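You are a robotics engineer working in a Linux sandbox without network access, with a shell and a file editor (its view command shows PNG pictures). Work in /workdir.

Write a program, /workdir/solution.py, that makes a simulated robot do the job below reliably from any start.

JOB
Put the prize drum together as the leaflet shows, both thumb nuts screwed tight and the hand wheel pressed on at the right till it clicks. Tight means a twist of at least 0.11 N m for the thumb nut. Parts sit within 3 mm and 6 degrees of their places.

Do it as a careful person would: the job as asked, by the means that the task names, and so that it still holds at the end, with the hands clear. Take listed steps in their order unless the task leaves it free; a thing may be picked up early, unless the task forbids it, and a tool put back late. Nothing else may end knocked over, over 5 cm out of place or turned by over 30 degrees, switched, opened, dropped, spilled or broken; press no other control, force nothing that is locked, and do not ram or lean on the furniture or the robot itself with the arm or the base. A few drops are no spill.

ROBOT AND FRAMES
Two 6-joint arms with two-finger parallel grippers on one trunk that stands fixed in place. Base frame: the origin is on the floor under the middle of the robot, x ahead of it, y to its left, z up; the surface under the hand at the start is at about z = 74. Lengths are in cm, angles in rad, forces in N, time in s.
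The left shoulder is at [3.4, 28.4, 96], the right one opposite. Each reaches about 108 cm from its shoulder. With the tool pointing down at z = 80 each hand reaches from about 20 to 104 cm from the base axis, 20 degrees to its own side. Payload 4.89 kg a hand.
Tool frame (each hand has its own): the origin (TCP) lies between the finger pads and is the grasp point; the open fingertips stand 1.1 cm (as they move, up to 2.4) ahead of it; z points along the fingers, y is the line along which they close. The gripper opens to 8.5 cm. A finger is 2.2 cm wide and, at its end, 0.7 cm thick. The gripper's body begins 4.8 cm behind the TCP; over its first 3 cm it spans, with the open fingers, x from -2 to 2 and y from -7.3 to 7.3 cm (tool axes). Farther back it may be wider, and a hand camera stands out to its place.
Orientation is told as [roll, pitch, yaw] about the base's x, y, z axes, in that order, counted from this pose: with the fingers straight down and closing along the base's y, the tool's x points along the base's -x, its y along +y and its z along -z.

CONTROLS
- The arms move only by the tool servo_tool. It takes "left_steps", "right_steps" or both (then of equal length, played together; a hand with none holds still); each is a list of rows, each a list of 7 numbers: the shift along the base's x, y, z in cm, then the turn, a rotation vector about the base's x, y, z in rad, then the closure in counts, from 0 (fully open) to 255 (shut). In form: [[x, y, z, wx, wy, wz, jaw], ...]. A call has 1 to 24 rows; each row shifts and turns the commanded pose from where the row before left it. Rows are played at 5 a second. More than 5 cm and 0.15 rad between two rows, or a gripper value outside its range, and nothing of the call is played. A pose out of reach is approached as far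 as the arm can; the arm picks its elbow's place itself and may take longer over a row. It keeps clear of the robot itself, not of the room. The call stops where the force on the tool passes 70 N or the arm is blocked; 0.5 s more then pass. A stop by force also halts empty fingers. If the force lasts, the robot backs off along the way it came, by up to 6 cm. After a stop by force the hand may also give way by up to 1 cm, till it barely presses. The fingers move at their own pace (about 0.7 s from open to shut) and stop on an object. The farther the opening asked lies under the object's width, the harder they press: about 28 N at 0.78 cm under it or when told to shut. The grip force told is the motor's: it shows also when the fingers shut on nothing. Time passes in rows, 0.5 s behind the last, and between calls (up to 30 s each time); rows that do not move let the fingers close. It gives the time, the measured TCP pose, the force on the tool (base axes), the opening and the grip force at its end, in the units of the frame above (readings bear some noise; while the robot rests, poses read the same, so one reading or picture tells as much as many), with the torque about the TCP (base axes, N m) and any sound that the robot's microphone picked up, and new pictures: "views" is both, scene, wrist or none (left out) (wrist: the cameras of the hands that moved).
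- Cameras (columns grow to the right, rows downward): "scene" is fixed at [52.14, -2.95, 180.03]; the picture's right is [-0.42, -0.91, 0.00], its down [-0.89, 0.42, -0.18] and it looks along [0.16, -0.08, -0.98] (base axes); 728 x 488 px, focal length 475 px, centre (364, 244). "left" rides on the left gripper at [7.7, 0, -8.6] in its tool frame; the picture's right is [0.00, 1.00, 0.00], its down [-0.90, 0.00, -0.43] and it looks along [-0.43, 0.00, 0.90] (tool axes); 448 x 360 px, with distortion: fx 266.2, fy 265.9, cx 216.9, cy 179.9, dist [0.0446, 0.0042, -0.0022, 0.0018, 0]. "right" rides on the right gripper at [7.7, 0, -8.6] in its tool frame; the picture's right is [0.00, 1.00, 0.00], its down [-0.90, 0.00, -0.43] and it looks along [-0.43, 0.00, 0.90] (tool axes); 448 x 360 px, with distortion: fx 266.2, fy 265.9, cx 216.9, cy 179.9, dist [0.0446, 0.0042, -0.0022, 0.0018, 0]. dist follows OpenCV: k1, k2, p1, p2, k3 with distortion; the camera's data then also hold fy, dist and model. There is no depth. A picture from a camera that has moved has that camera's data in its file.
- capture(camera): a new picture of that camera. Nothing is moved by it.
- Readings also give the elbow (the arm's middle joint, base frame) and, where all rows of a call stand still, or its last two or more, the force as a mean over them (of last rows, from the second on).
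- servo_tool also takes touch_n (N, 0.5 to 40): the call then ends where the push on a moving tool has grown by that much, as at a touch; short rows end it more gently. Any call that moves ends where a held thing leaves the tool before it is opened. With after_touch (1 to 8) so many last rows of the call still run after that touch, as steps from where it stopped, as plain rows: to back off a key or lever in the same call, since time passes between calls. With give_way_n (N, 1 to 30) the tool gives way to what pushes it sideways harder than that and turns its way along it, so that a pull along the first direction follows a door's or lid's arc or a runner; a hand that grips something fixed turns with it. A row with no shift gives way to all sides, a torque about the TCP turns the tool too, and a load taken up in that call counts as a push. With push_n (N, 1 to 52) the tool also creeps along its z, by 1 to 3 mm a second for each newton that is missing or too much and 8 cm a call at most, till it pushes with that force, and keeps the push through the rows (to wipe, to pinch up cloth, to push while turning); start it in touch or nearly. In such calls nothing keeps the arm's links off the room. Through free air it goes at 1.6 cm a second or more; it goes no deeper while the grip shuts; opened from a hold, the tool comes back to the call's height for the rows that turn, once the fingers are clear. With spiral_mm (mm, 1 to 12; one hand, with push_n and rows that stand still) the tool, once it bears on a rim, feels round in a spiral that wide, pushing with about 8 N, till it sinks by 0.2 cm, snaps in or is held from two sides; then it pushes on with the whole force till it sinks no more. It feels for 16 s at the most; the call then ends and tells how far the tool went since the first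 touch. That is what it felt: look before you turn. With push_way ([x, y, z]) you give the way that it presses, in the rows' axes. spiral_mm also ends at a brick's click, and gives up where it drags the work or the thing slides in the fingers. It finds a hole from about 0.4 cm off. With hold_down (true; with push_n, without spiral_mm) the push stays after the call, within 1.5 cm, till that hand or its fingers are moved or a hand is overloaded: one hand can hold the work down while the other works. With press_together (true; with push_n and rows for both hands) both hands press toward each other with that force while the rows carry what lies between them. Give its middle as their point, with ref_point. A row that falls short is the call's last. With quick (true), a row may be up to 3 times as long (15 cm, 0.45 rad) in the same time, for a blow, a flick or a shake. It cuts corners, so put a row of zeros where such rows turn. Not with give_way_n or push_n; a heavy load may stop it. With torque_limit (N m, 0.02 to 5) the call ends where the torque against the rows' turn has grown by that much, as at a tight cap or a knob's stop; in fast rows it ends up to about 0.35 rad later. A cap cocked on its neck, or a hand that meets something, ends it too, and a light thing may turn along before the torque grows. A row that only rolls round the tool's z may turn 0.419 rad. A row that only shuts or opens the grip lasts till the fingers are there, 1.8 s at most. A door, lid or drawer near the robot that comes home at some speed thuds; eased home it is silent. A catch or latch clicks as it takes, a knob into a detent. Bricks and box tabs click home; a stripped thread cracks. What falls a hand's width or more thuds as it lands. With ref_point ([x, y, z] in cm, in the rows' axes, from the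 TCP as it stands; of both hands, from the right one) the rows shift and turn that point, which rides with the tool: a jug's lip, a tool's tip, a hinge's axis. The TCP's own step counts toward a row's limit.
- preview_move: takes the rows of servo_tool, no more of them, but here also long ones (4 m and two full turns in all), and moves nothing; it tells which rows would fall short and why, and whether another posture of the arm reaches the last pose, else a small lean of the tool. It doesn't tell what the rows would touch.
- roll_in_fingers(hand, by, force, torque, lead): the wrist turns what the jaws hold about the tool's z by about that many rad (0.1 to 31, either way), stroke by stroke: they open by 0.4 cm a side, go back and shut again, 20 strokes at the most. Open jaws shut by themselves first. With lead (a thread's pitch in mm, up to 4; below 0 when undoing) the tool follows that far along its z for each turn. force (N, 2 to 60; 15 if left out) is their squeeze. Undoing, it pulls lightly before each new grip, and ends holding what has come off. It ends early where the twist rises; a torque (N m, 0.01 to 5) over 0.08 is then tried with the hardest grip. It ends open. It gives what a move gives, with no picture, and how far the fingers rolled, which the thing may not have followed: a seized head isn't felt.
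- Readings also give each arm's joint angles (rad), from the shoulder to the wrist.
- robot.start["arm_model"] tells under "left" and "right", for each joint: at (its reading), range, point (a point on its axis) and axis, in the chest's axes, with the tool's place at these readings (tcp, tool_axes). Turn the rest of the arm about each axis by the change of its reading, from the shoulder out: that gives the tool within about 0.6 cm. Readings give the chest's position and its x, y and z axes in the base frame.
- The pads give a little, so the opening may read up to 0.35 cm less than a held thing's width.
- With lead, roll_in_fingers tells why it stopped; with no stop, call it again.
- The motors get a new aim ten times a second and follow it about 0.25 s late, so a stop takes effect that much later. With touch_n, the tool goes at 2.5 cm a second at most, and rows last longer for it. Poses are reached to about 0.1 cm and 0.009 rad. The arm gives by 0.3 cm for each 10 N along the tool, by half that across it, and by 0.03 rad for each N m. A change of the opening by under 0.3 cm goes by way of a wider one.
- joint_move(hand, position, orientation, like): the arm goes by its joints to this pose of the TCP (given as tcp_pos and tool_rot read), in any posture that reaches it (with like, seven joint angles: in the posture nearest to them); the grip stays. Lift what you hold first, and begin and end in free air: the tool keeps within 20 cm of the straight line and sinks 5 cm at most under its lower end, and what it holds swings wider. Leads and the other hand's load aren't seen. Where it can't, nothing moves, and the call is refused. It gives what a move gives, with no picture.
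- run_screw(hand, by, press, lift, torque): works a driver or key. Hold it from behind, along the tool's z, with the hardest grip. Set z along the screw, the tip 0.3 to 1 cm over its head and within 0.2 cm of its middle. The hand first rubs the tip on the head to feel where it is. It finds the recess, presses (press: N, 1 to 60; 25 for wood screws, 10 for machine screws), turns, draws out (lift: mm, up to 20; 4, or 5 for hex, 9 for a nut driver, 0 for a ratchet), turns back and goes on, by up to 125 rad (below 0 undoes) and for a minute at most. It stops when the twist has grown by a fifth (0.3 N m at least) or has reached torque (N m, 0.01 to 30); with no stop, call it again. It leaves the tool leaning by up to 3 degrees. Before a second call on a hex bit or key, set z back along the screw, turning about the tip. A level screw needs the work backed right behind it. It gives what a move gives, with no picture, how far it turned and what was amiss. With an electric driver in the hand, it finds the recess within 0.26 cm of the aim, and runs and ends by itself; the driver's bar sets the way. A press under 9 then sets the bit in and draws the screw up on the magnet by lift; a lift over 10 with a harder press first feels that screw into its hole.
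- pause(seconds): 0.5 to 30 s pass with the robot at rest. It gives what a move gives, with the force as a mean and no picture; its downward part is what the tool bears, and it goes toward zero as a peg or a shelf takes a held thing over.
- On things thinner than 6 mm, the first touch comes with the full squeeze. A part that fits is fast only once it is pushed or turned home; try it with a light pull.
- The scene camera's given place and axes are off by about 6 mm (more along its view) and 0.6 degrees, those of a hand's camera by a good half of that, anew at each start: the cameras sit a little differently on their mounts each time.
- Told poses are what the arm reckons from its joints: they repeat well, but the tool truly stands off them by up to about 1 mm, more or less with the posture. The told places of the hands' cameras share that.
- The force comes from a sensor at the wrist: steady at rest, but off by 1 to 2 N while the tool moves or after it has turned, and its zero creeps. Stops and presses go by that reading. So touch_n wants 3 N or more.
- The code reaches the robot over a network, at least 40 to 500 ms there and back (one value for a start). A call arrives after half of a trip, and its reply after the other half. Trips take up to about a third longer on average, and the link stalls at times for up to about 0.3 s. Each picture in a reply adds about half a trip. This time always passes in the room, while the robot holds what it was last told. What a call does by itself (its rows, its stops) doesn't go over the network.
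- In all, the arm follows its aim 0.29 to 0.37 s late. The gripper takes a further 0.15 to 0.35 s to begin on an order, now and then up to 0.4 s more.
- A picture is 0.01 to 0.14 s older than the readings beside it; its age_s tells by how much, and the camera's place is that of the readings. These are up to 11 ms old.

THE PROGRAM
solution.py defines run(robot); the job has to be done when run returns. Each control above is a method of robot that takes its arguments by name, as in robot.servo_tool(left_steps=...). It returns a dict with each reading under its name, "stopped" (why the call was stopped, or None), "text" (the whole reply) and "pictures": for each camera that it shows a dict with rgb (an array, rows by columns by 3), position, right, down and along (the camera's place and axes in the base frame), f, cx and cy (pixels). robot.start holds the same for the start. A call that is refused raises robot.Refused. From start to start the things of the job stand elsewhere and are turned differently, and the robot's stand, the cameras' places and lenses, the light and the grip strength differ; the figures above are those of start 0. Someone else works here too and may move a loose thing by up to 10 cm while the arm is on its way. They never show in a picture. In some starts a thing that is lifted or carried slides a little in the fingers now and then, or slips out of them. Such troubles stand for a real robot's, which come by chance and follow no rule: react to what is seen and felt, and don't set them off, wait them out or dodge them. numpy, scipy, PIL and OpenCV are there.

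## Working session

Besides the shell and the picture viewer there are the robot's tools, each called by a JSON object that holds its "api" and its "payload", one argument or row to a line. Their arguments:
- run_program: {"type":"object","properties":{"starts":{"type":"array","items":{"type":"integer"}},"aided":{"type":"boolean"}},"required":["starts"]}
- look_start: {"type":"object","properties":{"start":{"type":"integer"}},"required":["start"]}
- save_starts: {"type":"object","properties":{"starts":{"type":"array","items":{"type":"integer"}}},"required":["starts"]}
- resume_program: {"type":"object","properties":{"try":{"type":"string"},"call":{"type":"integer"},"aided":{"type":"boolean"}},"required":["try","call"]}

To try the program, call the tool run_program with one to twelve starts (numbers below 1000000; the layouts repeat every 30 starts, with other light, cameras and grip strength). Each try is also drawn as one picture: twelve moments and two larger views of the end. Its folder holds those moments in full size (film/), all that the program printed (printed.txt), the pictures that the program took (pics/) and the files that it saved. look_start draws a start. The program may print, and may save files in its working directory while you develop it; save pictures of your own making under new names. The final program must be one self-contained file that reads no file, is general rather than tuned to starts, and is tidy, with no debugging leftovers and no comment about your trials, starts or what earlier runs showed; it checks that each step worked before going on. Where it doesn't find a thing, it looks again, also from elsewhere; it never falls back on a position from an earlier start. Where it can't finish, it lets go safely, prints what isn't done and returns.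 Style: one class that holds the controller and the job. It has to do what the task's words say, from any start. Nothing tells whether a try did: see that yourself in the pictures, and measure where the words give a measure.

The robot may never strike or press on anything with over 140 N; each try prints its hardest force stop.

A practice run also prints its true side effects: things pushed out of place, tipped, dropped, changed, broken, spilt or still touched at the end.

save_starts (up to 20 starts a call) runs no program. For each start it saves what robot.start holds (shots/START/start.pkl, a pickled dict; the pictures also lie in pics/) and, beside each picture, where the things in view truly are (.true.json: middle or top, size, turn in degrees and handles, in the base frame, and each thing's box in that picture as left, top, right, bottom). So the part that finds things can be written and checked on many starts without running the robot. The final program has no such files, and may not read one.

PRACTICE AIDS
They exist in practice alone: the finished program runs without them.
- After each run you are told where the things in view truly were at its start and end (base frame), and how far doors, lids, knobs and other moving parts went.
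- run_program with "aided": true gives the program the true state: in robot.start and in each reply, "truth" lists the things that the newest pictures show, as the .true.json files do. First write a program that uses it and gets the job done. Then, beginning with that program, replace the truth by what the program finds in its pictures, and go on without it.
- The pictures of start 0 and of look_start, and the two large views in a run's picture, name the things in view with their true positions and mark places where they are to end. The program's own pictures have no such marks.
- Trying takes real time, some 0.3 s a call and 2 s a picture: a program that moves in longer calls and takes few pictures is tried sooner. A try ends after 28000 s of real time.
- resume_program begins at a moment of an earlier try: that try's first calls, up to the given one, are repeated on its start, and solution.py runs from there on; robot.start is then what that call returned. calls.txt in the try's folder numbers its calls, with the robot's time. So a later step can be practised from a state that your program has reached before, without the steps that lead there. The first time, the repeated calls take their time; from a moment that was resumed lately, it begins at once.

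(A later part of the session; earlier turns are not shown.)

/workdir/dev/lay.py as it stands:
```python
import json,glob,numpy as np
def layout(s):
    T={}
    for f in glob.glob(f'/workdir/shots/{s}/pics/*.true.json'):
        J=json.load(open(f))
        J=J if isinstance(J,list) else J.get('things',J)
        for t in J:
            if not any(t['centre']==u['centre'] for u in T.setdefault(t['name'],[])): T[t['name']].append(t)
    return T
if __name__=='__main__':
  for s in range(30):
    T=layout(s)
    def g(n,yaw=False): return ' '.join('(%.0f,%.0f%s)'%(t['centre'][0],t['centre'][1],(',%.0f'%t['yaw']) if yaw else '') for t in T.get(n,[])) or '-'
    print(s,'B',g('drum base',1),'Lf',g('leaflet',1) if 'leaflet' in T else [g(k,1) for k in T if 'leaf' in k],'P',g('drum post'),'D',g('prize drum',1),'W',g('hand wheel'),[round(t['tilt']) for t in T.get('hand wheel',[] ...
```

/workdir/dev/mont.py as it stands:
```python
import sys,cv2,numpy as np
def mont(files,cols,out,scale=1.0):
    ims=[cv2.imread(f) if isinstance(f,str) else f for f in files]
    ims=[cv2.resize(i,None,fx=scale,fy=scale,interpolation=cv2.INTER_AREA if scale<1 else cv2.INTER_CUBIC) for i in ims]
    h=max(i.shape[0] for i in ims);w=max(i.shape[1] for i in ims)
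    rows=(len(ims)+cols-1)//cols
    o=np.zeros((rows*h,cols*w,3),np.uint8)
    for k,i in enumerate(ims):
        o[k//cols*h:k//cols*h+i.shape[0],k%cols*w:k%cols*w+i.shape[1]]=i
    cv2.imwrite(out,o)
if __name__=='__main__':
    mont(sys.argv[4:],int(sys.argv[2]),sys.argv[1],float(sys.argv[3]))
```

```bash
cd /workdir; cat src/f_arm.py; cat dev/debug.py dev/vw.py
```

```text
# ---------------------------------------------------------------------------- the arms

SHOULDER = np.array([6.0, -42.0, 96.0])
UPPER_ARM, FOREARM, WRIST_OFFSET, WRIST_NECK, HAND_LENGTH = 42.5, 39.2, 13.4, 10.0, 24.2
FULL_REACH = 80.8
MIRROR = np.diag([1.0, -1.0, 1.0, 1.0])
DOWN = np.diag([-1.0, 1.0, -1.0])
CAMERA_MOUNT = pose((7.67, 0, -8.66), along(np.array([-0.4303, 0, 0.9027]), Y))
PARKED = dict(left=pose((35, 38, 108), DOWN), right=pose((35, -42, 108), DOWN))
OPEN = 8.5
SLACK = 1.6
STAND_OFF = 7.0
BARRED = 1000.0

# What a hand keeps out of: the robot's trunk, the other arm where it is parked, and the room beyond the table's ends.
KEEP_OUT = {hand: (np.eye(4), [block(34, 56, 0, 110), block(40, 22, 103, 150, 22, -side * 41),
                               block(200, 20, 0, 112, 60, 66), block(200, 20, 0, 112, 60, -92)])
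            for hand, side in (("left", 1), ("right", -1))}


def dot(a, b):
    return (a * b).sum(-1)


def headings(pan):
    ahead = np.stack([np.cos(pan), np.sin(pan), 0 * pan], -1)
    return ahead, np.cross(Z, ahead)


def posture(hand, tools):
    """For poses of a tool: the arm's pan, the reach and height of its wrist, and the wrist's pitch, bend and roll.

    The left arm is reckoned as the right arm's mirror image.
    """
    tools = tools if hand == "right" else MIRROR @ tools @ MIRROR
    x, z = tools[..., :3, 0], tools[..., :3, 2]
    wrist = tools[..., :3, 3] - HAND_LENGTH * z - SHOULDER
    span = np.maximum(np.hypot(wrist[..., 0], wrist[..., 1]), WRIST_OFFSET)
    pan = np.arctan2(wrist[..., 1], wrist[..., 0]) - np.arcsin(WRIST_OFFSET / span)
    ahead, side = headings(pan)
    neck = unit(np.cross(z, side))
    wrist = wrist - WRIST_NECK * neck
    return np.stack([pan, dot(wrist, ahead), wrist[..., 2], np.arctan2(-neck[..., 2], dot(neck, ahead)),
                     np.arccos(np.clip(dot(z, side), -1, 1)),
                     np.arctan2(dot(z, np.cross(x, neck)), -dot(x, neck))], -1)


def arm_at(hand, postures):
    """For a list of postures: the tool's poses, and points along the middle of the wrist and the forearm."""
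    _, reach, height, pitch, bend, roll = postures.T[:, :, None]
    ahead, side = headings(postures[:, 0])
    neck = ahead * np.cos(pitch) - Z * np.sin(pitch)
    z = side * np.cos(bend) + np.cross(side, neck) * np.sin(bend)
    x = -neck * np.cos(roll) - np.cross(z, neck) * np.sin(roll)
    end = SHOULDER + ahead * reach + Z * height
    wrist = end + WRIST_OFFSET * side + WRIST_NECK * neck
    span = np.hypot(reach, height)
    slope = np.arctan2(height, reach) - np.arccos(np.clip(
        (span ** 2 + FOREARM ** 2 - UPPER_ARM ** 2) / (2 * span * FOREARM), -1, 1))
    forearm = ahead * np.cos(slope) + Z * np.sin(slope)
    points = np.stack([wrist, wrist - WRIST_NECK * neck, end + WRIST_OFFSET / 2 * side, end,
                       end - 10 * forearm, end - 20 * forearm], 1)
    tools = np.tile(np.eye(4), (len(postures), 1, 1))
    tools[:, :3] = np.stack([x, np.cross(z, x), z, wrist + HAND_LENGTH * z], -1)
    return (tools, points) if hand == "right" else (MIRROR @ tools @ MIRROR, points * [1, -1, 1])


def strain(postures):
    """How near to their limits these postures take the arm's joints."""
    _, reach, height, pitch, bend, roll = np.moveaxis(postures, -1, 0)
    span = np.hypot(reach, height)
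    nearness = np.stack([(span - 76) / (FULL_REACH - 76), (30 - span) / 8, (np.abs(pitch) - 1.2) / 0.6,
                         (np.abs(bend - math.pi / 2) - 0.7) / 0.5, (np.abs(roll) - 2.5) / 0.45])
    return np.where(nearness.max(0) > 1, BARRED, (2 * np.maximum(nearness, 0) ** 2).sum(0) + 0.05 * roll ** 2)


def hand_spheres(width):
    """Spheres that cover a hand: their places in the tool frame, their radii, and the gap that each should keep."""
    tip, y = fingertip(max(width - SLACK, 0)), width / 2
    finger = ([(x, y + 0.35, tip - 0.35, 0.35, 0.6) for x in (-0.75, 0, 0.75)]
              + [(x, y + 0.55, tip - 1.9, 0.55, 0.8) for x in (-0.6, 0.6)]
              + [(0, y + 1.1, tip - 3.9, 1.3, 1.0), (0, 3.6 + 0.4 * y, -6.0, 2.0, 1.5)])
    body = [(0, 0, -7.3, 2.5, 1.0), (0, 0, -11.5, 4.3, 2), (0, 0, -17, 4.5, 2), (8.2, 0, -9.7, 3.2, 2)]
    return np.array(finger + [(x, -y, *rest) for x, y, *rest in finger] + body)


def distances(points, scenery):
    """How far each point lies at least from the table and from every body, as far as that is near."""
    result = points[..., 2] - TABLE
    for frame, solids in scenery:
        corners = apply(frame, np.vstack([body["corners"] for body in solids]))
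        near = ((points > corners.min(0) - 10) & (points < corners.max(0) + 10)).all(-1)
        local, least = apply(inverse(frame), points[near]), result[near]
        for body in solids:
            outside = np.maximum(body["corners"].min(0) - local, local - body["corners"].max(0)).clip(0)
            gap = np.sqrt(dot(outside, outside))
            close = gap < np.minimum(least, 10)
            faces = (local[close] @ body["normals"].T - body["offsets"]).max(-1)
            least[close] = np.minimum(least[close], np.maximum(gap[close], faces))
        result[near] = least
    return result


def gaps(hand, postures, spheres, scenery):
    """For each posture, the gaps that the hand's spheres and the arm keep, and the gaps that they should keep."""
    tools, arm = arm_at(hand, postures)
    points = np.concatenate([(spheres[:, :3] @ tools[:, :3, :3].transpose(0, 2, 1)) + tools[:, None, :3, 3], arm], 1)
    radii, wanted = np.vstack([spheres[:, 3:], np.tile([5.5, 3.0], (arm.shape[1], 1))]).T
    return distances(points, scenery + [KEEP_OUT[hand]]) - radii, wanted


def difficulty(hand, tools, width, scenery):
    """How awkward and how tight each of these poses is, with the way to it from the stand-off."""
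    worst = np.zeros(len(tools))
    for back in (0, STAND_OFF / 2, STAND_OFF):
        free = worst < BARRED
        postures = posture(hand, tools[free] @ pose(-back * Z))
        cost = strain(postures)
        fine = cost < BARRED
        kept, wanted = gaps(hand, postures[fine], hand_spheres(OPEN if back == STAND_OFF else width), scenery)
        room = (kept / wanted).min(1)
        cost[fine] += np.where(room < 0.15, BARRED, 3 * np.maximum(1 - room, 0) ** 2)
        worst[free] = np.maximum(worst[free], cost)
    return worst


def step_between(a, b):
    return np.r_[b[:3, 3] - a[:3, 3], turn_between(a[:3, :3], b[:3, :3])]


def route(hand, start, goal, spheres, scenery):
    """Poses from the start to the goal: up, across by the arm's joints and down again, as low as is clear."""
    ends, heights = posture(hand, np.array([start, goal])), np.array([start[2, 3], goal[2, 3]])
    best = None
    for level in heights.min() + np.arange(0, 46, 3):
        tops = ends.copy()
        tops[:, 2] += np.maximum(level - heights, 0)
        tops[:, 1] = np.minimum(tops[:, 1], np.sqrt(FULL_REACH ** 2 - tops[:, 2] ** 2))
        gap = min(gaps(hand, np.linspace(*tops, 40), spheres, scenery)[0].min(), 3.0)
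        if best is None or gap > best[0] + 0.1:
            best = gap, tops
        if gap == 3.0:
            break
    path = [start]
    for leg in zip([ends[0], *best[1]], [*best[1], ends[1]]):
        tools = arm_at(hand, np.linspace(*leg, 9))[0]
        steps = np.array([step_between(a, b) for a, b in zip(tools, tools[1:])])
        count = 8 * max(np.linalg.norm(steps[:, :3], axis=1).max() / 3, np.linalg.norm(steps[:, 3:], axis=1).max() / 0.12)
        path += list(arm_at(hand, np.linspace(*leg, math.ceil(count) + 1))[0][1:])
    return path


# ---------------------------------------------------------------------------- grasps

def grasps(width, height, backs, leans, first=np.eye(3), penalty=0.0):
    """Ways to hold a part at this height on its axis: the width held, the tool's pose in its frame, and a cost."""
    return [(width, pose(height * Z, first @ turn(Y * lean * DEG) @ DOWN) @ pose(-back * Z), penalty + 0.4 * rank)
            for lean in leans for rank, back in enumerate(backs)]


def spins(count):
    return np.array([flat(0, 0, 0, 2 * math.pi * k / count) for k in range(count)])


ANY_LEAN = range(-165, 181, 15)
GRASPS = dict(
    dish=grasps(5.4, 2.0, (1.0, 1.5, 2.0), ANY_LEAN),
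    post=[grasp for width, first in ((2.2, np.eye(3)), (1.6, turn(Z * 90 * DEG)))
          for grasp in grasps(width, 9.0, (0.3, 1.9), range(-90, 91, 15), first)],
    drum=[grasp for side in (1, -1) for grasp in grasps(5.0, 0, (3.4,), (-15, 0, 15), turn(X * side * 90 * DEG))],
    nut=grasps(2.7, 0.95, (1.7, 2.0, 2.35), ANY_LEAN),
    wheel=grasps(4.15, 2.1, (1.0, 1.4, 1.75), ANY_LEAN))
SPINS = dict(dish=spins(24), post=spins(2), drum=spins(8), nut=spins(24), wheel=spins(24))


def lean_cost(tools, resting_part):
    """Leaning tools cost more, and a part that lies loose is taken with the fingers closing on the level."""
    lean = np.arccos(np.clip(-tools[..., 2, 2], -1, 1))
    aslant = (np.abs(tools[..., 2, 1]) > 0.2) & resting_part
    return np.where((lean > 92 * DEG) | aslant, BARRED, (lean / (45 * DEG)) ** 2)


def grasp_costs(kind, frame, scenery, resting_part=True):
    """What it costs to hold a part at this pose, for each hand, grasp and spin, and the tool's poses."""
    widths, holds, penalties = (np.array(column) for column in zip(*GRASPS[kind]))
    tools = frame @ SPINS[kind][None] @ holds[:, None]
    costs = np.tile(lean_cost(tools, resting_part) + penalties[:, None] / 2, (2, 1, 1))
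    for (k, hand), width in itertools.product(enumerate(HANDS), set(widths)):
        chosen = (costs[k] < 5) & (widths == width)[:, None]
        costs[k][chosen] += difficulty(hand, tools[chosen], width + SLACK, scenery)
    return np.where(costs < 20, costs, BARRED), tools


# ======================= development hooks (never in the final file)
import pickle, time, traceback
np.set_printoptions(suppress=True, precision=2, linewidth=200)
LOG = open("log.txt", "w"); VIEWS = []; NC = [0]
def say(*a): print(*a, file=LOG, flush=True)
def vec(v, n=2): return "(" + " ".join("%.*f" % (n, x) for x in v) + ")"
def fr(f): return vec(f[:3, 3]) + "z" + vec(f[:3, 2]) + "y%.0f" % (yaw_of(f) / DEG)
def wrap(name, before=None, after=None):
    old = getattr(DrumAssembly, name)
    def new(self, *a, **k):
        if before: before(self, *a, **k)
        try: r = old(self, *a, **k)
        except (RuntimeError, LookupError) as e:
            if not getattr(e, "told", 0): say("!!", name, "c%d" % NC[0], e); e.told = 1
            raise
        if after: after(self, r, *a, **k)
        return r
    setattr(DrumAssembly, name, new)
class Tap:
    def __init__(s, r): s.r = r; s.start = r.start; s.Refused = r.Refused
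    def __getattr__(s, n):
        def f(**k):
            r = getattr(s.r, n)(**k); NC[0] += 1
            if n == "capture": return r
            ex = [l[:150].replace("the force on the tool changed by as much as was asked", "touch").split("; the commanded")[0] for l in r["text"].split("\n") if not l.startswith(("t:", "left_", "right_", "chest", "left joints", "right joints", "taken", "picture", "left:", "right:"))]
            h = "left" if "left_steps" in k or k.get("hand") == "left" else "right"
            if ex or "touch_n" in k or "push_n" in k:
                say("    c%d" % NC[0], h[0], k.get("touch_n", ""), vec(r[h + "_tcp_pos"]), "F" + vec(r[h + "_contact_force"], 1), "w", r[h + "_gripper_width"], "; ".join(ex))
            return r
        return f
def after_view(s, v, camera, reply):
    v["n"] = len(VIEWS) + 1
    VIEWS.append(dict({k: v[k] for k in ("camera", "focal", "centre", "dist", "screens", "tool", "n", "number") if k in v}, rgb=v["rgb"].astype(np.uint8), name=camera, cast=s.casts[camera],
                      things=[dict(t) for t in s.things], load=s.load and dict(s.load), truth=reply.get("truth"), expected=dict(s.expected), models=dict(s.models)))
    say("view", v["n"], camera, "c%d" % NC[0], "t%.0f" % s.readings["t"], fr(v["tool"]) if "tool" in v else "", "mount" + vec(s.mounts[camera][-1][0][:3, 3]) + "%.2f" % s.mounts[camera][-1][1] if camera in HANDS and s.width(camera) > 8.4 and len(s.mounts[camera]) < 12 else "")
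wrap("view_of", after=after_view)
def after_survey(s, r, v, kinds):
    say("   things", "; ".join("%s%s r%d y%.0f m%.2f s%.2f" % (t["kind"], vec(middle_of(t), 1), t["rest"][0] + t["rest"][1], yaw_of(t["frame"]) / DEG, t["match"], t["support"]) for t in s.things if t.get("seen_in") == v["number"]),
        "| missing", [k for k in KINDS if len(s.known(k)) < s.expected[k]])
    VIEWS[-1].setdefault("fits", []).extend((t["model"], t["frame"]) for t in s.things if t.get("seen_in") == v["number"])
wrap("survey", after=after_survey)
wrap("plan", after=lambda s, p, *a: say("  plan", p["thing"]["kind"], "%.1f" % p["cost"], p["hand"], p["width"], fr(p["tool"]), ("spot " + fr(p["spot"]["frame"])) if p["spot"] else ""))
wrap("mount", before=lambda s, kind, *a: say("=== mount", kind, "c%d" % NC[0], "t%.0f" % s.readings["t"], "cpu %.0f" % time.process_time()))
wrap("push_home", after=lambda s, r, tool, out, depth: say("  push", s.load["kind"], r, fr(tool), "err", vec((s.tool(s.load["hand"]) - tool)[:3, 3])))
for n in ("call", "move", "travel", "pick_up", "insert", "line_up", "confirm", "measure_load", "measure_base", "tighten", "placing_pose", "find"): wrap(n)
_refind = refind
def refind(view, thing, *a):
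    r = _refind(view, thing, *a)
    d = step_between(thing["frame"], r["frame"]); d[:3] = apply(r["frame"] - thing["frame"], thing["pivot"])
    import sys
    say("   refind", sys._getframe(1).f_code.co_name[-4:], fr(r["frame"]), "moved", vec(d[:3] @ thing["axes"]), vec(d[3:] @ thing["axes"] / DEG, 1), "m%.2f s%.2f L%.0f" % (r["match"], r["support"], r["length"]))
    VIEWS[-1].setdefault("fits", []).append((r["model"], r["frame"], view["screens"]))
    return r
_convincing = convincing
def convincing(r, foreseen):
    ok = _convincing(r, foreseen)
    if not ok and (foreseen or r["match"] > 0.7): say("     rejected", "foreseen" if foreseen else "", r["kind"], vec(middle_of(r), 1), "r%d m%.2f s%.2f" % (r["rest"][0] + r["rest"][1], r["match"], r["support"]))
    return ok
_run = run
def run(robot):
    try: _run(Tap(robot))
    except Exception as e: say(traceback.format_exc()); print("CRASH", repr(e)[:200])
    finally:
        say("end cpu %.0f" % time.process_time()); pickle.dump(VIEWS, open("views.pkl", "wb"))
import sys,glob,pickle
sys.path.insert(0,'/workdir/dev')
from mont import mont
exec(''.join(open(f).read() for f in sorted(glob.glob('/workdir/src/[a-g]_*.py'))))
np.set_printoptions(suppress=True,linewidth=200,precision=2)
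def views(run):
    d=sorted(glob.glob(f'/workdir/runs/{run}*'))[0] if not run.startswith('/') else run
    return {v['n']:v for v in pickle.load(open(d+'/views.pkl','rb'))}
def full(v):
    v=dict(v,rgb=v['rgb'].astype(np.float32)); v.update(tints(v['rgb'],v['cast']),edges=edge_field(v['rgb'])); return v
def draw(view,items,scale=2,crop=None,gain=1.2):
    im=cv2.resize(np.clip(view['rgb'][:,:,::-1].astype(np.float32)*gain,0,255).astype(np.uint8),None,fx=scale,fy=scale,interpolation=cv2.INTER_CUBIC)
    P=[np.zeros((0,2))]
    for model,frame,*scr in items:
        l=outline(dict(view,screens=scr[0]) if scr else view,model,frame); P.append(l['pixels'])
        for p in l['pixels']: cv2.circle(im,tuple(int(x) for x in ((p+0.5)*scale-0.5)*16),12,(255,255,0),-1,cv2.LINE_AA,4)
    P=np.vstack(P)
    if crop and len(P):
        a=np.maximum(P.min(0)-crop,0)*scale; b=(P.max(0)+crop)*scale
        im=im[int(a[1]):int(b[1]),int(a[0]):int(b[0])]
    cv2.putText(im,str(view['n']),(5,20),0,0.7,(0,255,255),2)
    return im
if __name__=='__main__':
    V=views(sys.argv[1]); ns=[int(a) for a in sys.argv[2].split(',')]; sc=float(sys.argv[3]) if sys.argv[3:] else 1.5
    mont([draw(V[n],V[n].get('fits',[]),sc) for n in ns],2 if len(ns)<=4 else 3,'/workdir/v/m.png',1)
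    for n in ns:
        if V[n]['load'] and V[n]['truth']:
            k=V[n]['load']['kind']; tl=V[n]['tool']
            t=min((t for t in V[n]['truth'] if k in t['name'] and 'tray' not in t['name']),key=lambda t:np.linalg.norm(t['centre']-tl[:3,3]))
            print(n,'in hand',apply(inverse(tl),t['centre']),'tilt',t['tilt'],'foot',t['foot_top_z'])
```

```bash
cd /workdir; cat src/g_job.py
```

```text
# ---------------------------------------------------------------------------- the job

class DrumAssembly:
    """Holds the robot, what it knows of the things on the table, and the job.

    A step that goes wrong raises RuntimeError and is begun anew; a thing that is nowhere to be found
    raises LookupError and ends the job.
    """

    def __init__(self, robot):
        self.robot = robot
        self.readings = robot.start
        self.heard = []
        self.picture_numbers = itertools.count(1)
        self.jaws = dict.fromkeys(HANDS, 0)
        self.mounts = {hand: [] for hand in HANDS}
        self.casts = {name: wood_cast(picture["rgb"].astype(np.float32))
                      for name, picture in robot.start["pictures"].items()}
        self.models = dict(MODELS)
        self.expected = {kind: KINDS[kind]["count"] for kind in KINDS}
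        self.things = []
        self.load = None
        self.done = []

    # ------------------------------------------------------------------ moving

    def call(self, control, **arguments):
        """Uses one of the robot's controls and tells why it stopped early, if it did."""
        try:
            self.readings = getattr(self.robot, control)(**arguments)
        except self.robot.Refused as refusal:
            raise RuntimeError(f"the robot refused a move: {refusal}")
        self.heard += [line for line in self.readings["text"].splitlines() if line.startswith("heard")]
        if self.load and abs(self.width(self.load["hand"]) - self.load["width"]) > 0.7:
            kind, self.load = self.load["kind"], None
            raise RuntimeError(f"the {kind} is no longer between the fingers")
        return self.readings["stopped"]

    def tool(self, hand):
        axes = Rotation.from_euler("xyz", self.readings[hand + "_tool_rot"]).as_matrix() @ DOWN
        return pose(self.readings[hand + "_tcp_pos"], axes)

    def width(self, hand):
        return self.readings[hand + "_gripper_width"]

    def is_at(self, hand, goal, shift, twist):
        step = step_between(self.tool(hand), goal)
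        return np.linalg.norm(step[:3]) < shift and np.linalg.norm(step[3:]) < twist

    def play(self, hand, steps, **options):
        """Plays shifts and turns of a hand and tells why they were stopped, if they were."""
        rows = [[*map(float, step), self.jaws[hand]] for step in steps]
        for first in range(0, len(rows), 24):
            stopped = self.call("servo_tool", **{hand + "_steps": rows[first:first + 24]}, **options)
            if stopped:
                return stopped
        return None

    def follow(self, hand, path, pace, **options):
        """Moves a hand through these poses by at most this many cm a row."""
        steps = []
        for a, b in zip([self.tool(hand), *path], path):
            step = step_between(a, b)
            count = math.ceil(max(np.linalg.norm(step[:3]) / pace, np.linalg.norm(step[3:]) / 0.14, 1e-9))
            steps += [step / count] * count
        return self.play(hand, steps, **options)

    def move(self, hand, goal, pace=2.0):
        """Moves a hand straight to a pose through free air."""
        for _ in range(3):
            if self.is_at(hand, goal, 0.035, 0.005):
                return
            if self.follow(hand, [goal], pace):
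                raise RuntimeError(f"the {hand} hand was stopped on its way")
        if not self.is_at(hand, goal, 0.6, 0.06):
            raise RuntimeError(f"the {hand} hand fell short of its aim")

    def travel(self, hand, goal):
        """Moves a hand to a pose over whatever lies between, with the other hand parked."""
        for other in HANDS:
            if other != hand and goal is not PARKED[hand]:
                self.park(other)
        spheres = hand_spheres(self.width(hand))
        if self.load and self.load["hand"] == hand:
            corners = np.vstack([body["corners"] for body in MODELS[self.load["kind"]]["solids"]])
            corners = apply(self.load["held"], corners[::1 + len(corners) // 60])
            spheres = np.vstack([spheres, np.hstack([corners, np.tile([0, 1], (len(corners), 1))])])
        if not self.is_at(hand, goal, 1.5, 0.15):
            if self.follow(hand, route(hand, self.tool(hand), goal, spheres, self.scenery())[1:], 4.0):
                raise RuntimeError(f"the {hand} hand was stopped on its way")
        self.move(hand, goal)

    def park(self, hand):
        if not self.is_at(hand, PARKED[hand], 2.0, 0.2):
            self.travel(hand, PARKED[hand])

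    def set_jaws(self, hand, width):
        counts = int(np.clip((OPEN - width) * 30, 0, 255))
        if counts != self.jaws[hand]:
            self.jaws[hand] = counts
            self.play(hand, np.zeros((1, 6)))

    def withdraw(self, hand):
        """Draws an empty hand back along its fingers and opens it wide."""
        self.move(hand, self.tool(hand) @ pose(-STAND_OFF * Z))
        self.set_jaws(hand, OPEN)

    # ------------------------------------------------------------------ seeing

    def known(self, kind):
        return [thing for thing in self.things if thing["kind"] == kind]

    def scenery(self, without=None):
        return [(thing["frame"], thing["model"]["solids"]) for thing in self.things if thing is not without]

    def screened(self, view, without=None):
        return dict(view, screens=view["screens"] + self.scenery(without))

    def view_of(self, camera, reply):
        """A picture with its camera's pose and lens, its colours and its edges."""
        picture = reply["pictures"][camera]
        rgb = picture["rgb"].astype(np.float32)
        view = dict(tints(rgb, self.casts[camera]), rgb=rgb, edges=edge_field(rgb), screens=[],
                    number=next(self.picture_numbers),
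                    camera=pose(picture["position"], along(np.array(picture["along"]), np.array(picture["right"]))),
                    focal=np.array([picture["f"], picture.get("fy", picture["f"])]),
                    centre=np.array([picture["cx"], picture["cy"]]), dist=np.array(picture.get("dist", np.zeros(5))))
        if camera in HANDS:
            tool, width = self.tool(camera), self.width(camera)
            view.update(tool=tool, camera=tool @ CAMERA_MOUNT, screens=[(tool, fingers(width))])
            if width > OPEN - 0.1 and len(self.mounts[camera]) < 12:
                self.mounts[camera].append(calibrate(view, width))
            view["camera"] = tool @ likeliest_mount(self.mounts[camera])
        return view

    def look(self, hand):
        self.play(hand, np.zeros((2, 6)), views="wrist")
        return self.view_of(hand, self.readings)

    def look_down(self, place, distance=38.0):
        """A picture of a place on the table from the hand that can best take it, or None if neither can."""
        tools = np.array([pose(place, turn(Z * yaw * DEG) @ turn(Y * lean * DEG) @ DOWN)
                          @ pose(distance * unit(np.array([0.33, 0, -0.94])) - CAMERA_MOUNT[:3, 3])
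                          for yaw in range(0, 360, 15) for lean in (15, 0, -15)])
        costs = np.array([difficulty(hand, tools, OPEN, self.scenery()) + np.tile([0, 0.2, 1], 24)
                          + 0.01 * np.linalg.norm(PARKED[hand][:3, 3] - place) for hand in HANDS])
        k, best = np.unravel_index(costs.argmin(), costs.shape)
        if costs[k, best] >= BARRED:
            return None
        self.travel(HANDS[k], tools[best])
        return self.look(HANDS[k])

    def leads(self, view, kind):
        """Where a view may show a thing that is missing: a place, its floor, a radius and the ways it may rest."""
        rests, radius = KINDS[kind]["rests"], KINDS[kind]["search"]
        floors = self.things if kind in PARTS + ("rack",) else []
        leads = [(place, float(floor_under(place, floors)), radius, rests) for place in patches(view, kind, floors)]
        if kind == "post":
            return [(apply(rack["frame"], hole), FELT, 1.0, rests[:1])
                    for rack in self.known("rack") for hole in RACK_HOLES] + leads
        return [lead for lead in leads if kind != "rack" or lead[1] == FELT]

    def survey(self, view, kinds):
        """Brings what is known of these kinds of things up to date with a view."""
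        for kind in (kind for kind in kinds if self.expected[kind]):
            before, kept, new = self.known(kind), [], []
            self.things = [thing for thing in self.things if thing["kind"] != kind]
            scene, model, rests = self.screened(view), self.models[kind], KINDS[kind]["rests"]
            for old in before:
                shown = share_shown(scene, old)
                thing = shown > 0.6 and recognise(scene, kind, model, middle_of(old), old["floor"], 2.5, rests)
                if thing and convincing(thing, foreseen=True) and apart(middle_of(thing), kept):
                    kept.append(thing)
                elif shown < 0.85:
                    kept.append(old)
            for place, floor, radius, rests in self.leads(scene, kind) if len(kept) < self.expected[kind] else []:
                thing = apart(place, kept + new) and recognise(scene, kind, model, place, floor, radius, rests)
                if (thing and convincing(thing, foreseen=radius <= 1) and share_shown(scene, thing) > 0.5
                        and apart(middle_of(thing), kept + new)):
                    new.append(thing)
            self.things += (kept + sorted(new, key=lambda thing: -thing["merit"]))[:self.expected[kind]]

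    def take_stock(self):
        """Finds the things in the scene picture, then looks closer at the trays and the base."""
        for hand in HANDS:
            self.park(hand)
        self.survey(self.view_of("scene", self.robot.capture(camera="scene")), KINDS)
        for thing in sorted(self.known("tray") + self.known("base"), key=lambda thing: thing["frame"][1, 3]):
            self.inspect(thing["frame"][:3, 3])

    def inspect(self, place):
        view = self.look_down(place)
        if view:
            self.survey(view, list(KINDS)[1:])

    def find(self, kind):
        """The things of a kind; if any is missing, the whole table is searched for it."""
        if len(self.known(kind)) < self.expected[kind]:
            self.take_stock()
        for y, x in itertools.product((-55, -30, -5, 25), (55, 85)):
            if not self.known(kind):
                self.inspect(np.array([x, y, TABLE]))
        if not self.known(kind):
            raise LookupError(f"no {kind} is to be seen on the table")
        return self.known(kind)

    def measure_base(self, view):
        """Fits the base, with what is on it, to a close view."""
        base = self.find("base")[0]
        trials = [turned(base["frame"], Z * yaw * DEG, base["frame"][:3, 3]) for yaw in (-2, 0, 2)]
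        start = thing_of(base["model"], base["frame"], (0.5, 0.5, 0.05, 0.003, 0.003, 0.03))
        seen = refind(self.screened(view, base), start, trials, grid(1.2, 0.15), 0.15)
        if seen["support"] < 0.4:
            raise RuntimeError("the base is not where it was")
        base["frame"] = flat(*seen["frame"][:2, 3], TABLE, yaw_of(seen["frame"]))
        return seen["frame"]

    def measure_load(self, view):
        """Fits the held part to a view: it may have slid between the fingers or turned about them."""
        tool, kind = view["tool"], self.load["kind"]
        frame, (x, y, z) = tool @ self.load["held"], tool[:3, :3].T
        trials = [turned(frame, y * tilt * DEG, tool[:3, 3] + z) for tilt in range(-30, 31, 3)]
        start = thing_of(MODELS[kind], frame, (0.2, 0.05, 0.05, 0.004, 0.02, 0.004), tool[:3, :3],
                         apply(inverse(self.load["held"]), Z))
        seen = refind(self.screened(view), start, trials, grid(1.5, 0.15, x, z), 0.15)
        if seen["support"] < 0.4:
            raise RuntimeError(f"the {kind} does not sit as it should between the fingers")
        self.load["held"] = inverse(tool) @ seen["frame"]
        view["screens"] = view["screens"] + [(seen["frame"], MODELS[kind]["solids"])]

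    # ------------------------------------------------------------------ planning

    def free_spots(self, kind, scenery):
        """Poses at which a part can be put down, well clear of other things, between the trays' middles."""
        ends = [thing["frame"][:2, 3] for thing in self.known("tray") + self.known("base")]
        points = np.array([[*(a + (b - a) * share), 0] for a, b in itertools.combinations_with_replacement(ends, 2)
                           for share in np.linspace(0, 1, 9)])
        points = (points[:, None] + grid(9, 3)).reshape(-1, 3)
        floors = floor_under(points, self.known("tray"))
        size = dict(post=7.0, drum=9.0).get(kind, 3.5)
        ring = np.vstack([circle(radius, 0.55, 24) for radius in np.arange(0, size, 0.5)])
        room = distances(points[:, None] + floors[:, None, None] * Z + ring, scenery).min(1)
        wide = distances(points + (floors[:, None] + 9) * Z, scenery)
        chosen = []
        for k in np.argsort(-wide, kind="stable"):
            if room[k] > 0.5 and len(chosen) < 12 and all(np.linalg.norm(points[k] - points[j]) > 10 for j in chosen):
                chosen.append(k)
        return [dict(kind=kind, model=MODELS[kind], floor=floors[k], rest=rest,
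                     frame=resting(kind, rest, *points[k, :2], floors[k], yaw * DEG))
                for k in chosen for rest in KINDS[kind]["rests"][:1 if kind == "drum" else 2]
                for yaw in (range(0, 360, 30) if len(rest[2]) > 1 else [0])]

    def plan(self, thing, goal):
        """The cheapest way to bring a part to its goal: its cost, the hand, the width held and the tool's pose.

        With them comes the spot where the part must be put down and taken anew, or None.
        """
        kind, scenery = thing["kind"], self.scenery(thing)
        taking, tools = grasp_costs(kind, thing["frame"], scenery)
        for k, hand in enumerate(HANDS):
            now = self.tool(hand)
            taking[k] += (0.02 * np.linalg.norm(tools[..., :3, 3] - now[:3, 3], axis=-1).clip(0, 40)
                          + 0.2 * np.linalg.norm(tools[..., :3, :3] - now[:3, :3], axis=(-1, -2)).clip(0, 1))
        direct = grasp_costs(kind, goal, scenery, resting_part=False)[0].min(2)
        onward, spots, by_spot = direct, [], None
        if (taking.min(2) + direct).min() > 7:
            spots = self.free_spots(kind, scenery)
        if spots:
            there = np.array([grasp_costs(kind, spot["frame"], scenery)[0].min(2) for spot in spots])
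            for _ in range(2):
                by_spot = there + (there + onward).min((1, 2), keepdims=True) + 3
                onward = np.minimum(direct, by_spot.min(0))
        total = taking + onward[..., None]
        k, grasp, spin = np.unravel_index(total.argmin(), total.shape)
        spot = None if onward[k, grasp] == direct[k, grasp] else spots[by_spot[:, k, grasp].argmin()]
        return dict(cost=total.min(), thing=thing, hand=HANDS[k], width=GRASPS[kind][grasp][0],
                    tool=tools[grasp, spin], spot=spot)

    def placing_pose(self, frame):
        """The tool's pose that best brings the held part to this pose, or to one that looks the same."""
        hand, kind = self.load["hand"], self.load["kind"]
        tools = frame @ SPINS[kind] @ inverse(self.load["held"])
        costs = (lean_cost(tools, False) + difficulty(hand, tools, self.load["width"] + SLACK, self.scenery())
                 + 0.2 * np.linalg.norm(tools[:, :3, :3] - self.tool(hand)[:3, :3], axis=(1, 2)).clip(0, 1))
        if costs.min() >= BARRED:
            raise RuntimeError(f"the {kind} cannot be put there as it is held")
        return tools[costs.argmin()]

    # ------------------------------------------------------------------ handling

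    def pick_up(self, kind, place):
        """Takes a loose part that is meant for this place on the base; gives the spot of a stop on the way."""
        view = None
        for _ in range(6):
            goal = self.find("base")[0]["frame"] @ place
            plan = min((self.plan(thing, goal) for thing in self.find(kind)), key=lambda plan: plan["cost"])
            if plan["cost"] >= BARRED:
                raise RuntimeError(f"the {kind} lies where no hand can take it")
            thing, hand, tool = plan["thing"], plan["hand"], plan["tool"]
            stand_off = tool @ pose(-STAND_OFF * Z)
            if view and thing.get("seen_in") == view["number"] and self.is_at(hand, stand_off, 1.5, 0.3):
                break
            self.travel(hand, stand_off)
            view = self.look(hand)
            self.survey(view, PARTS)
        else:
            raise RuntimeError(f"the {kind} does not stay in one place")
        self.set_jaws(hand, plan["width"] + SLACK)
        self.move(hand, stand_off)
        self.things = [other for other in self.things if other is not thing]
        if self.follow(hand, [tool], 0.4, touch_n=5):
            raise RuntimeError(f"the fingers met something on their way to the {kind}")
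        self.move(hand, tool)
        self.set_jaws(hand, 0)
        held = inverse(self.tool(hand)) @ thing["frame"]
        self.load = dict(kind=kind, hand=hand, width=plan["width"], held=held)
        self.move(hand, shifted(self.tool(hand), 4 * Z), 0.8)
        return plan["spot"]

    def let_go(self):
        """Opens the fingers and draws the hand back; gives the pose at which the part was left."""
        load, self.load = self.load, None
        frame = self.tool(load["hand"]) @ load["held"]
        self.set_jaws(load["hand"], load["width"] + SLACK)
        self.withdraw(load["hand"])
        return frame

    def put_down(self, spot):
        hand = self.load["hand"]
        self.travel(hand, shifted(self.placing_pose(spot["frame"]), 3 * Z))
        self.measure_load(self.look(hand))
        tool = self.placing_pose(spot["frame"])
        self.move(hand, shifted(tool, 2 * Z))
        self.follow(hand, [shifted(tool, -0.8 * Z)], 0.12, touch_n=3)
        self.let_go()
        self.things.append(spot)

    def line_up(self, place, way_out, depth):
        """Holds the part beside its place and measures both; gives the tool's pose with the part home, and the way out."""
        hand, base, measured = self.load["hand"], self.find("base")[0]["frame"], False
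        for _ in range(4):
            tool, out = self.placing_pose(base @ place), base[:3, :3] @ way_out
            aside = tool[:3, 0] - (tool[:3, 0] @ out) * out
            lookout = shifted(tool, (depth + 1.5) * out - 2.5 * aside)
            if measured and self.is_at(hand, lookout, 1.0, 0.1):
                return tool, out
            self.travel(hand, lookout)
            view = self.look(hand)
            self.measure_load(view)
            base, measured = self.measure_base(view), True
        raise RuntimeError(f"the {self.load['kind']} does not stay in line with its place")

    def push_home(self, tool, out, depth):
        """Tries once to push the held part in till the tool is at this pose; tells whether it went home."""
        hand, clicks = self.load["hand"], self.load["kind"] == "wheel"
        self.move(hand, shifted(tool, (depth + 0.5) * out))
        self.heard, before = [], depth + 0.2
        for _ in range(4):
            self.follow(hand, [shifted(tool, -0.3 * out)], 0.05 if clicks else 0.08, touch_n=3 if clicks else 12)
            gap = (self.tool(hand) - tool)[:3, 3] @ out
            if any("snap" in sound for sound in self.heard) if clicks else gap < min(0.35 * depth, 0.3):
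                return True
            if gap > before - 0.05:
                break
            before = gap
        self.move(hand, shifted(self.tool(hand), (depth + 0.5 - gap) * out), 0.5)
        return False

    def insert(self, place, way_out, depth):
        """Brings the held part to its place on the base, feeling round for it if it misses."""
        for radius in (0.0, 0.12, 0.22):
            tool, out = self.line_up(place, way_out, depth)
            ring = circle(radius, 0, 6) @ along(out, tool[:3, 1]).T if radius else np.zeros((1, 3))
            if any(self.push_home(shifted(tool, offset), out, depth) for offset in ring):
                return
        raise RuntimeError(f"the {self.load['kind']} does not go into its place")

    def confirm(self, view, kind, place):
        """Checks in a view that a part sits at its place on the base."""
        goal = self.find("base")[0]["frame"] @ place
        goal = self.measure_base(dict(view, screens=view["screens"] + [(goal, MODELS[kind]["solids"])])) @ place
        start = thing_of(MODELS[kind], goal, (0.2, 0.2, 0.2, 0.03, 0.03, 0.2), goal[:3, :3], KINDS[kind]["middle"] * Z)
        trials = [goal @ spin for spin in (spins(72)[:9] if kind == "drum" else [np.eye(4)])]
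        seen = refind(self.screened(view), start, trials, grid(0.45, 0.15), 0.15)
        offset = np.linalg.norm(apply(seen["frame"] - goal, KINDS[kind]["middle"] * Z))
        if seen["support"] < 0.4 or offset > 0.4 or angle(seen["frame"][:3, 2], goal[:3, 2]) > 6 * DEG:
            raise RuntimeError(f"the {kind} does not sit in its place")

    def tighten(self, place):
        """Screws down the nut that sits on a stud at this place."""
        frame, scenery = self.find("base")[0]["frame"] @ place, self.scenery()
        tools = frame @ SPINS["nut"] @ GRASPS["nut"][0][1]
        tools = np.array([frame @ spin @ pose(2.7 * Z, DOWN) for spin in SPINS["nut"]])
        costs = np.array([sum(difficulty(hand, tools @ flat(0, 0, 0, roll), 2.7 + SLACK, scenery) for roll in (0, 1.3, 2.6))
                          + np.linalg.norm(self.tool(hand)[:3, 3] - frame[:3, 3]) / 10 for hand in HANDS])
        k, spin = np.unravel_index(costs.argmin(), costs.shape)
        if costs[k, spin] >= BARRED:
            raise RuntimeError("no hand can turn the nut")
        hand, tool = HANDS[k], tools[spin]
        self.travel(hand, tool @ pose(-STAND_OFF * Z))
        self.set_jaws(hand, 2.7 + SLACK)
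        if self.follow(hand, [tool], 0.4, touch_n=5):
            raise RuntimeError("the fingers met something on their way to the nut")
        self.move(hand, tool)
        tight = False
        for _ in range(4):
            if not tight:
                self.call("roll_in_fingers", hand=hand, by=12, force=20, torque=0.16, lead=1.5)
                tight = "rose to the torque" in self.readings["text"]
        self.jaws[hand] = -1
        self.set_jaws(hand, 2.7 + SLACK)
        self.withdraw(hand)
        if not tight:
            raise RuntimeError("the nut does not come tight")
        return hand

    # ------------------------------------------------------------------ the steps

    def mount(self, kind, place, way_out, depth):
        """Does one step of the leaflet."""
        for _ in range(4):
            spot = self.pick_up(kind, place)
            if spot is None:
                break
            self.put_down(spot)
        else:
            raise RuntimeError(f"no grasp brings the {kind} to its place")
        hand = self.load["hand"]
        self.insert(place, way_out, depth)
        self.let_go()
        self.confirm(self.look(hand), kind, place)
        if kind == "nut":
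            hand, place = self.tighten(place), shifted(place, -NUT_RUN * Z)
            self.confirm(self.look(hand), kind, place)
        self.expected[kind] -= 1
        self.models["base"] = self.find("base")[0]["model"] = with_part(self.models["base"], MODELS[kind], place)

    def free_hands(self):
        """Puts down what is held, and opens and withdraws the hands."""
        if self.load:
            for spot in sorted(self.free_spots(self.load["kind"], self.scenery()), key=lambda spot: 0):
                try:
                    self.put_down(spot)
                    break
                except RuntimeError:
                    pass
        for hand in HANDS:
            if self.jaws[hand]:
                self.set_jaws(hand, self.width(hand) + SLACK)
                self.withdraw(hand)

    def run(self):
        for hand in HANDS:
            self.view_of(hand, self.robot.start)
        self.take_stock()
        for name, *step in STEPS:
            for _ in range(4):
                try:
                    self.mount(*step)
                    self.done.append(name)
                    break
                except RuntimeError as trouble:
                    print(f"Trouble with {name}: {trouble}.")
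                    self.free_hands()
                    self.take_stock()
            else:
                break
        for hand in HANDS:
            self.park(hand)
        print("Not done:", [name for name, *_ in STEPS if name not in self.done])


def run(robot):
    DrumAssembly(robot).run()
```

View /workdir/start0/pics/000_scene.png

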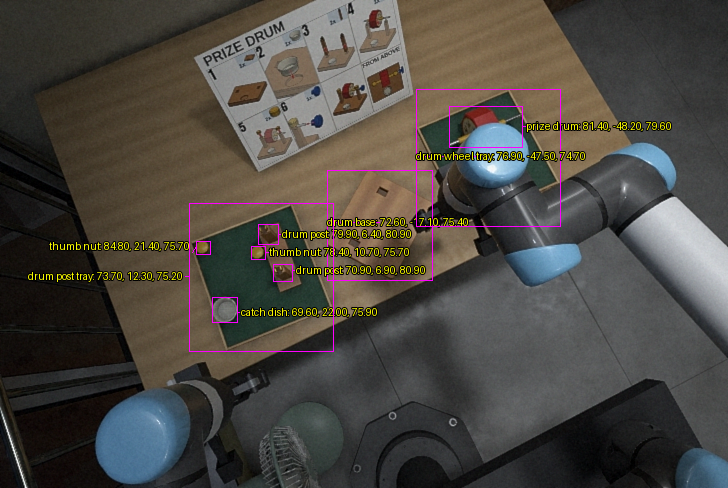

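```bash
cd /workdir; ls runs/015_start1; cat dev/data.py | head -70; cat dev/t6.py; grep -n "===" runs/015_start1/log.txt; tail -3 runs/015_start1/log.txt | cut -c1-200
```

```text
calls.txt
film
film.png
log.txt
pics
printed.txt
solution.py
views.pkl
import pickle,sys,glob,os
import numpy as np,cv2
sys.path.insert(0,'/workdir/dev')
from mont import mont
exec(''.join(open(f).read() for f in sorted(glob.glob('/workdir/src/[a-f]_*.py'))))
np.set_printoptions(suppress=True,linewidth=200,precision=3)
MOUNT0=pose((7.67,0,-8.66),np.array([[0,1,0],[-.9027,0,-.4303],[-.4303,0,.9027]]).T)
def mkview(c,mount=None,width=8.5):
    A=np.c_[c['right'],c['down'],c['along']]; U,_,V=np.linalg.svd(A); cam=pose(c['position'],U@V)
    v=dict(rgb=c['rgb'].astype(np.float32),camera=cam,dist=np.array(c.get('dist',np.zeros(5))),focal=np.array([c['f'],c.get('fy',c['f'])]),centre=np.array([c['cx'],c['cy']]),screens=[])
    if 'dist' in c:
        v['tool']=cam@inverse(MOUNT0)
        if mount is not None: v['camera']=v['tool']@mount
        if 'fingers' in globals(): v['screens']=[(v['tool'],fingers(width))]
    return v
def load(s):
    L=pickle.load(open(f'/workdir/runs/011_start{s}/log.pkl','rb'))
    T={}
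    for n,h,c,r in L:
        for t in r['truth']:
            if not any(t['centre']==u['centre'] for u in T.setdefault(t['name'],[])): T[t['name']].append(t)
    return {n:c for n,h,c,r in L},T
def draw(view,items,scale=3,crop=None,gain=1.3):
    im=cv2.resize(np.clip(view['rgb'][:,:,::-1]*gain,0,255).astype(np.uint8),None,fx=scale,fy=scale,interpolation=cv2.INTER_CUBIC)
    P=[]
    for model,frame in items:
        l=outline(view,model,frame); P.append(l['pixels'])
        for p in l['pixels']: cv2.circle(im,tuple(int(x) for x in ((p+0.5)*scale-0.5)*16),12,(255,255,0),-1,cv2.LINE_AA,4)
    P=np.vstack(P)
    if crop and len(P):
        a=np.maximum(P.min(0)-crop,0)*scale; b=(P.max(0)+crop)*scale
        im=im[int(a[1]):int(b[1]),int(a[0]):int(b[0])]
    return im
def tp(t,z): return flat(t['centre'][0],t['centre'][1],z,t['yaw']*DEG)
def calib(s,h):
    P,T=load(s); tray={'left':'drum post tray','right':'drum wheel tray'}[h]
    V=[mkview(c) for n,c in P.items() if n.startswith(h+'_cal')]
    th=[thing_of('tray',tp(T[tray][0],74),[1,1,0.02,0,0,0.05])]
    return MOUNT0@fit(V,th,(7,5,4,3,2,1.5,1.5),np.array([.4,.4,.4,.008,.008,.008])),th[0]
def calibb(s,h):
    P,T=load(s)
    V=[mkview(c) for n,c in P.items() if n.startswith(h+'_base')]
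    th=[thing_of('base',tp(T['drum base'][0],74),[1,1,0.02,0,0,0.05])]
    return MOUNT0@fit(V,th,(7,5,4,3,2,1.5,1.5),np.array([.4,.4,.4,.008,.008,.008])),th[0]
MM={}
def mount(s,h):
    if (s,h) not in MM:
        r=pickle.load(open(f'/workdir/shots/{s}/start.pkl','rb')); MM[s,h]=calibrate(mkview(r['pictures'][h]),8.52)
    return MM[s,h][0]
def logpics(run):
    return {n:(h,c,r) for n,h,c,r in pickle.load(open(f'/workdir/runs/{run}/log.pkl','rb'))}
def mount(s,h):
    if (s,h) not in MM:
        try:
            P,T=load(s); C=[c for n,c in P.items() if n.startswith(h+'_base') or n.startswith(h+'_cal')][:5]
        except FileNotFoundError:
            C=[pickle.load(open(f'/workdir/shots/{s}/start.pkl','rb'))['pictures'][h]]
        E=[calibrate(mkview(c),8.52) for c in C]; p=np.array([e[0][:3,3] for e in E])
        MM[s,h]=E[np.abs(p-np.median(p,0)).sum(1).argmin()]
    return MM[s,h][0]
def drumframe(t):
    a=(t['yaw']-244)*DEG; d=np.array([np.cos(a),np.sin(a),0]); return pose(np.array(t['centre'])-1.15*d,along(d,Z))
def full(v,cast=None):
    v.update(tints(v['rgb'],cast or wood_cast(v['rgb'])),edges=edge_field(v['rgb'])); return v
def scenes():
    from lay import layout
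    for s in (0,4,5,11,22): yield s,load(s)[0]['scene'],load(s)[1]
    for d in sorted(glob.glob('/workdir/runs/012_start*')):
        L=pickle.load(open(d+'/log.pkl','rb')); s=int(d.split('start')[1]); T=layout(s%30)
        yield s,L[0][2],T
import sys; sys.path.insert(0,'/workdir/dev')
import glob,pickle,time
exec(''.join(open(f).read() for f in sorted(glob.glob('/workdir/src/[a-g]_*.py'))))
from lay import layout
np.set_printoptions(suppress=True,linewidth=200,precision=2)
class R: pass
def fr(f): return "(%.0f %.0f %.0f z%s)" % (*f[:3, 3], np.round(f[:3, 2], 2))
def world(s):
    r=R(); r.start=pickle.load(open(f'/workdir/shots/{s}/start.pkl','rb')); J=DrumAssembly(r); T=layout(s)
    def add(kind,frame,rest=0): J.things.append(dict(kind=kind,frame=frame,model=MODELS[kind],floor=74,rest=KINDS[kind]['rests'][rest]))
    tp=lambda t,z:flat(t['centre'][0],t['centre'][1],z,t['yaw']*DEG)
    b=T['drum base'][0]; add('base',tp(b,74))
    for n in('drum post tray','drum wheel tray'): add('tray',tp(T[n][0],74) if n in T else flat(T['prize drum'][0]['centre'][0]-4,T['prize drum'][0]['centre'][1],74,-90*DEG))
    add('rack',tp(T['drum post tray'][0],74)@flat(5.5,2,0.8,90*DEG))
    L=T.get('prize drum leaflet'); add('leaflet',tp(L[0],74) if L else flat(b['centre'][0]+30,b['centre'][1],74,-90*DEG))
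    for t in T['drum post']: add('post',tp(t,74.8))
    t=T['prize drum'][0]; a=(t['yaw']-244)*DEG; d=np.array([np.cos(a),np.sin(a),0]); add('drum',pose(np.array(t['centre'])-1.15*d,along(d,Z)))
    for k,n in(('nut','thumb nut'),('dish','catch dish'),('wheel','hand wheel')):
        for t in T[n]:
            c=np.array(t['centre']); r=int(t['tilt']>30); add(k,resting(k,KINDS[k]['rests'][r],c[0],c[1],float(floor_under(c,J.things)),(t['yaw']*DEG if r else 0)),r)
    return J
if __name__=='__main__':
  for s in map(int,sys.argv[1:]) if sys.argv[1:] else range(30):
    J=world(s); t0=time.time(); out=f'{s}: '
    for h in HANDS:
        q=posture(h,J.tool(h)[None]); assert np.abs(arm_at(h,q)[0][0]-J.tool(h)).max()<1e-6
    for name,kind,place,way,depth in STEPS:
        base=J.known('base')[0]
        for i in range(4):
            p=min((J.plan(t,base['frame']@place) for t in J.known(kind)),key=lambda p:p['cost'])
            out+=f"{kind[0]}:{p['hand'][0]}{p['cost']:.1f}/{angle(p['tool'][:3,2],-Z)/DEG:.0f} "
            J.things=[t for t in J.things if t is not p['thing']]
            if p['spot'] is None or p['cost']>=BARRED: break
            out+=f"via r{p['spot']['rest'][0]}{p['spot']['frame'][:2,3].round()} "; J.things.append(p['spot'])
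        base['model']=with_part(base['model'],MODELS[kind],place)
    print(out,round(time.time()-t0,1),flush=True)
17:=== mount dish c26 t62 cpu 23
31:=== mount post c58 t115 cpu 24
53:=== mount post c110 t223 cpu 47
70:=== mount post c143 t285 cpu 51
90:=== mount post c186 t378 cpu 78
146:=== mount drum c315 t655 cpu 137
161:=== mount nut c350 t720 cpu 141
RuntimeError: the nut is no longer between the fingers

end cpu 144
```

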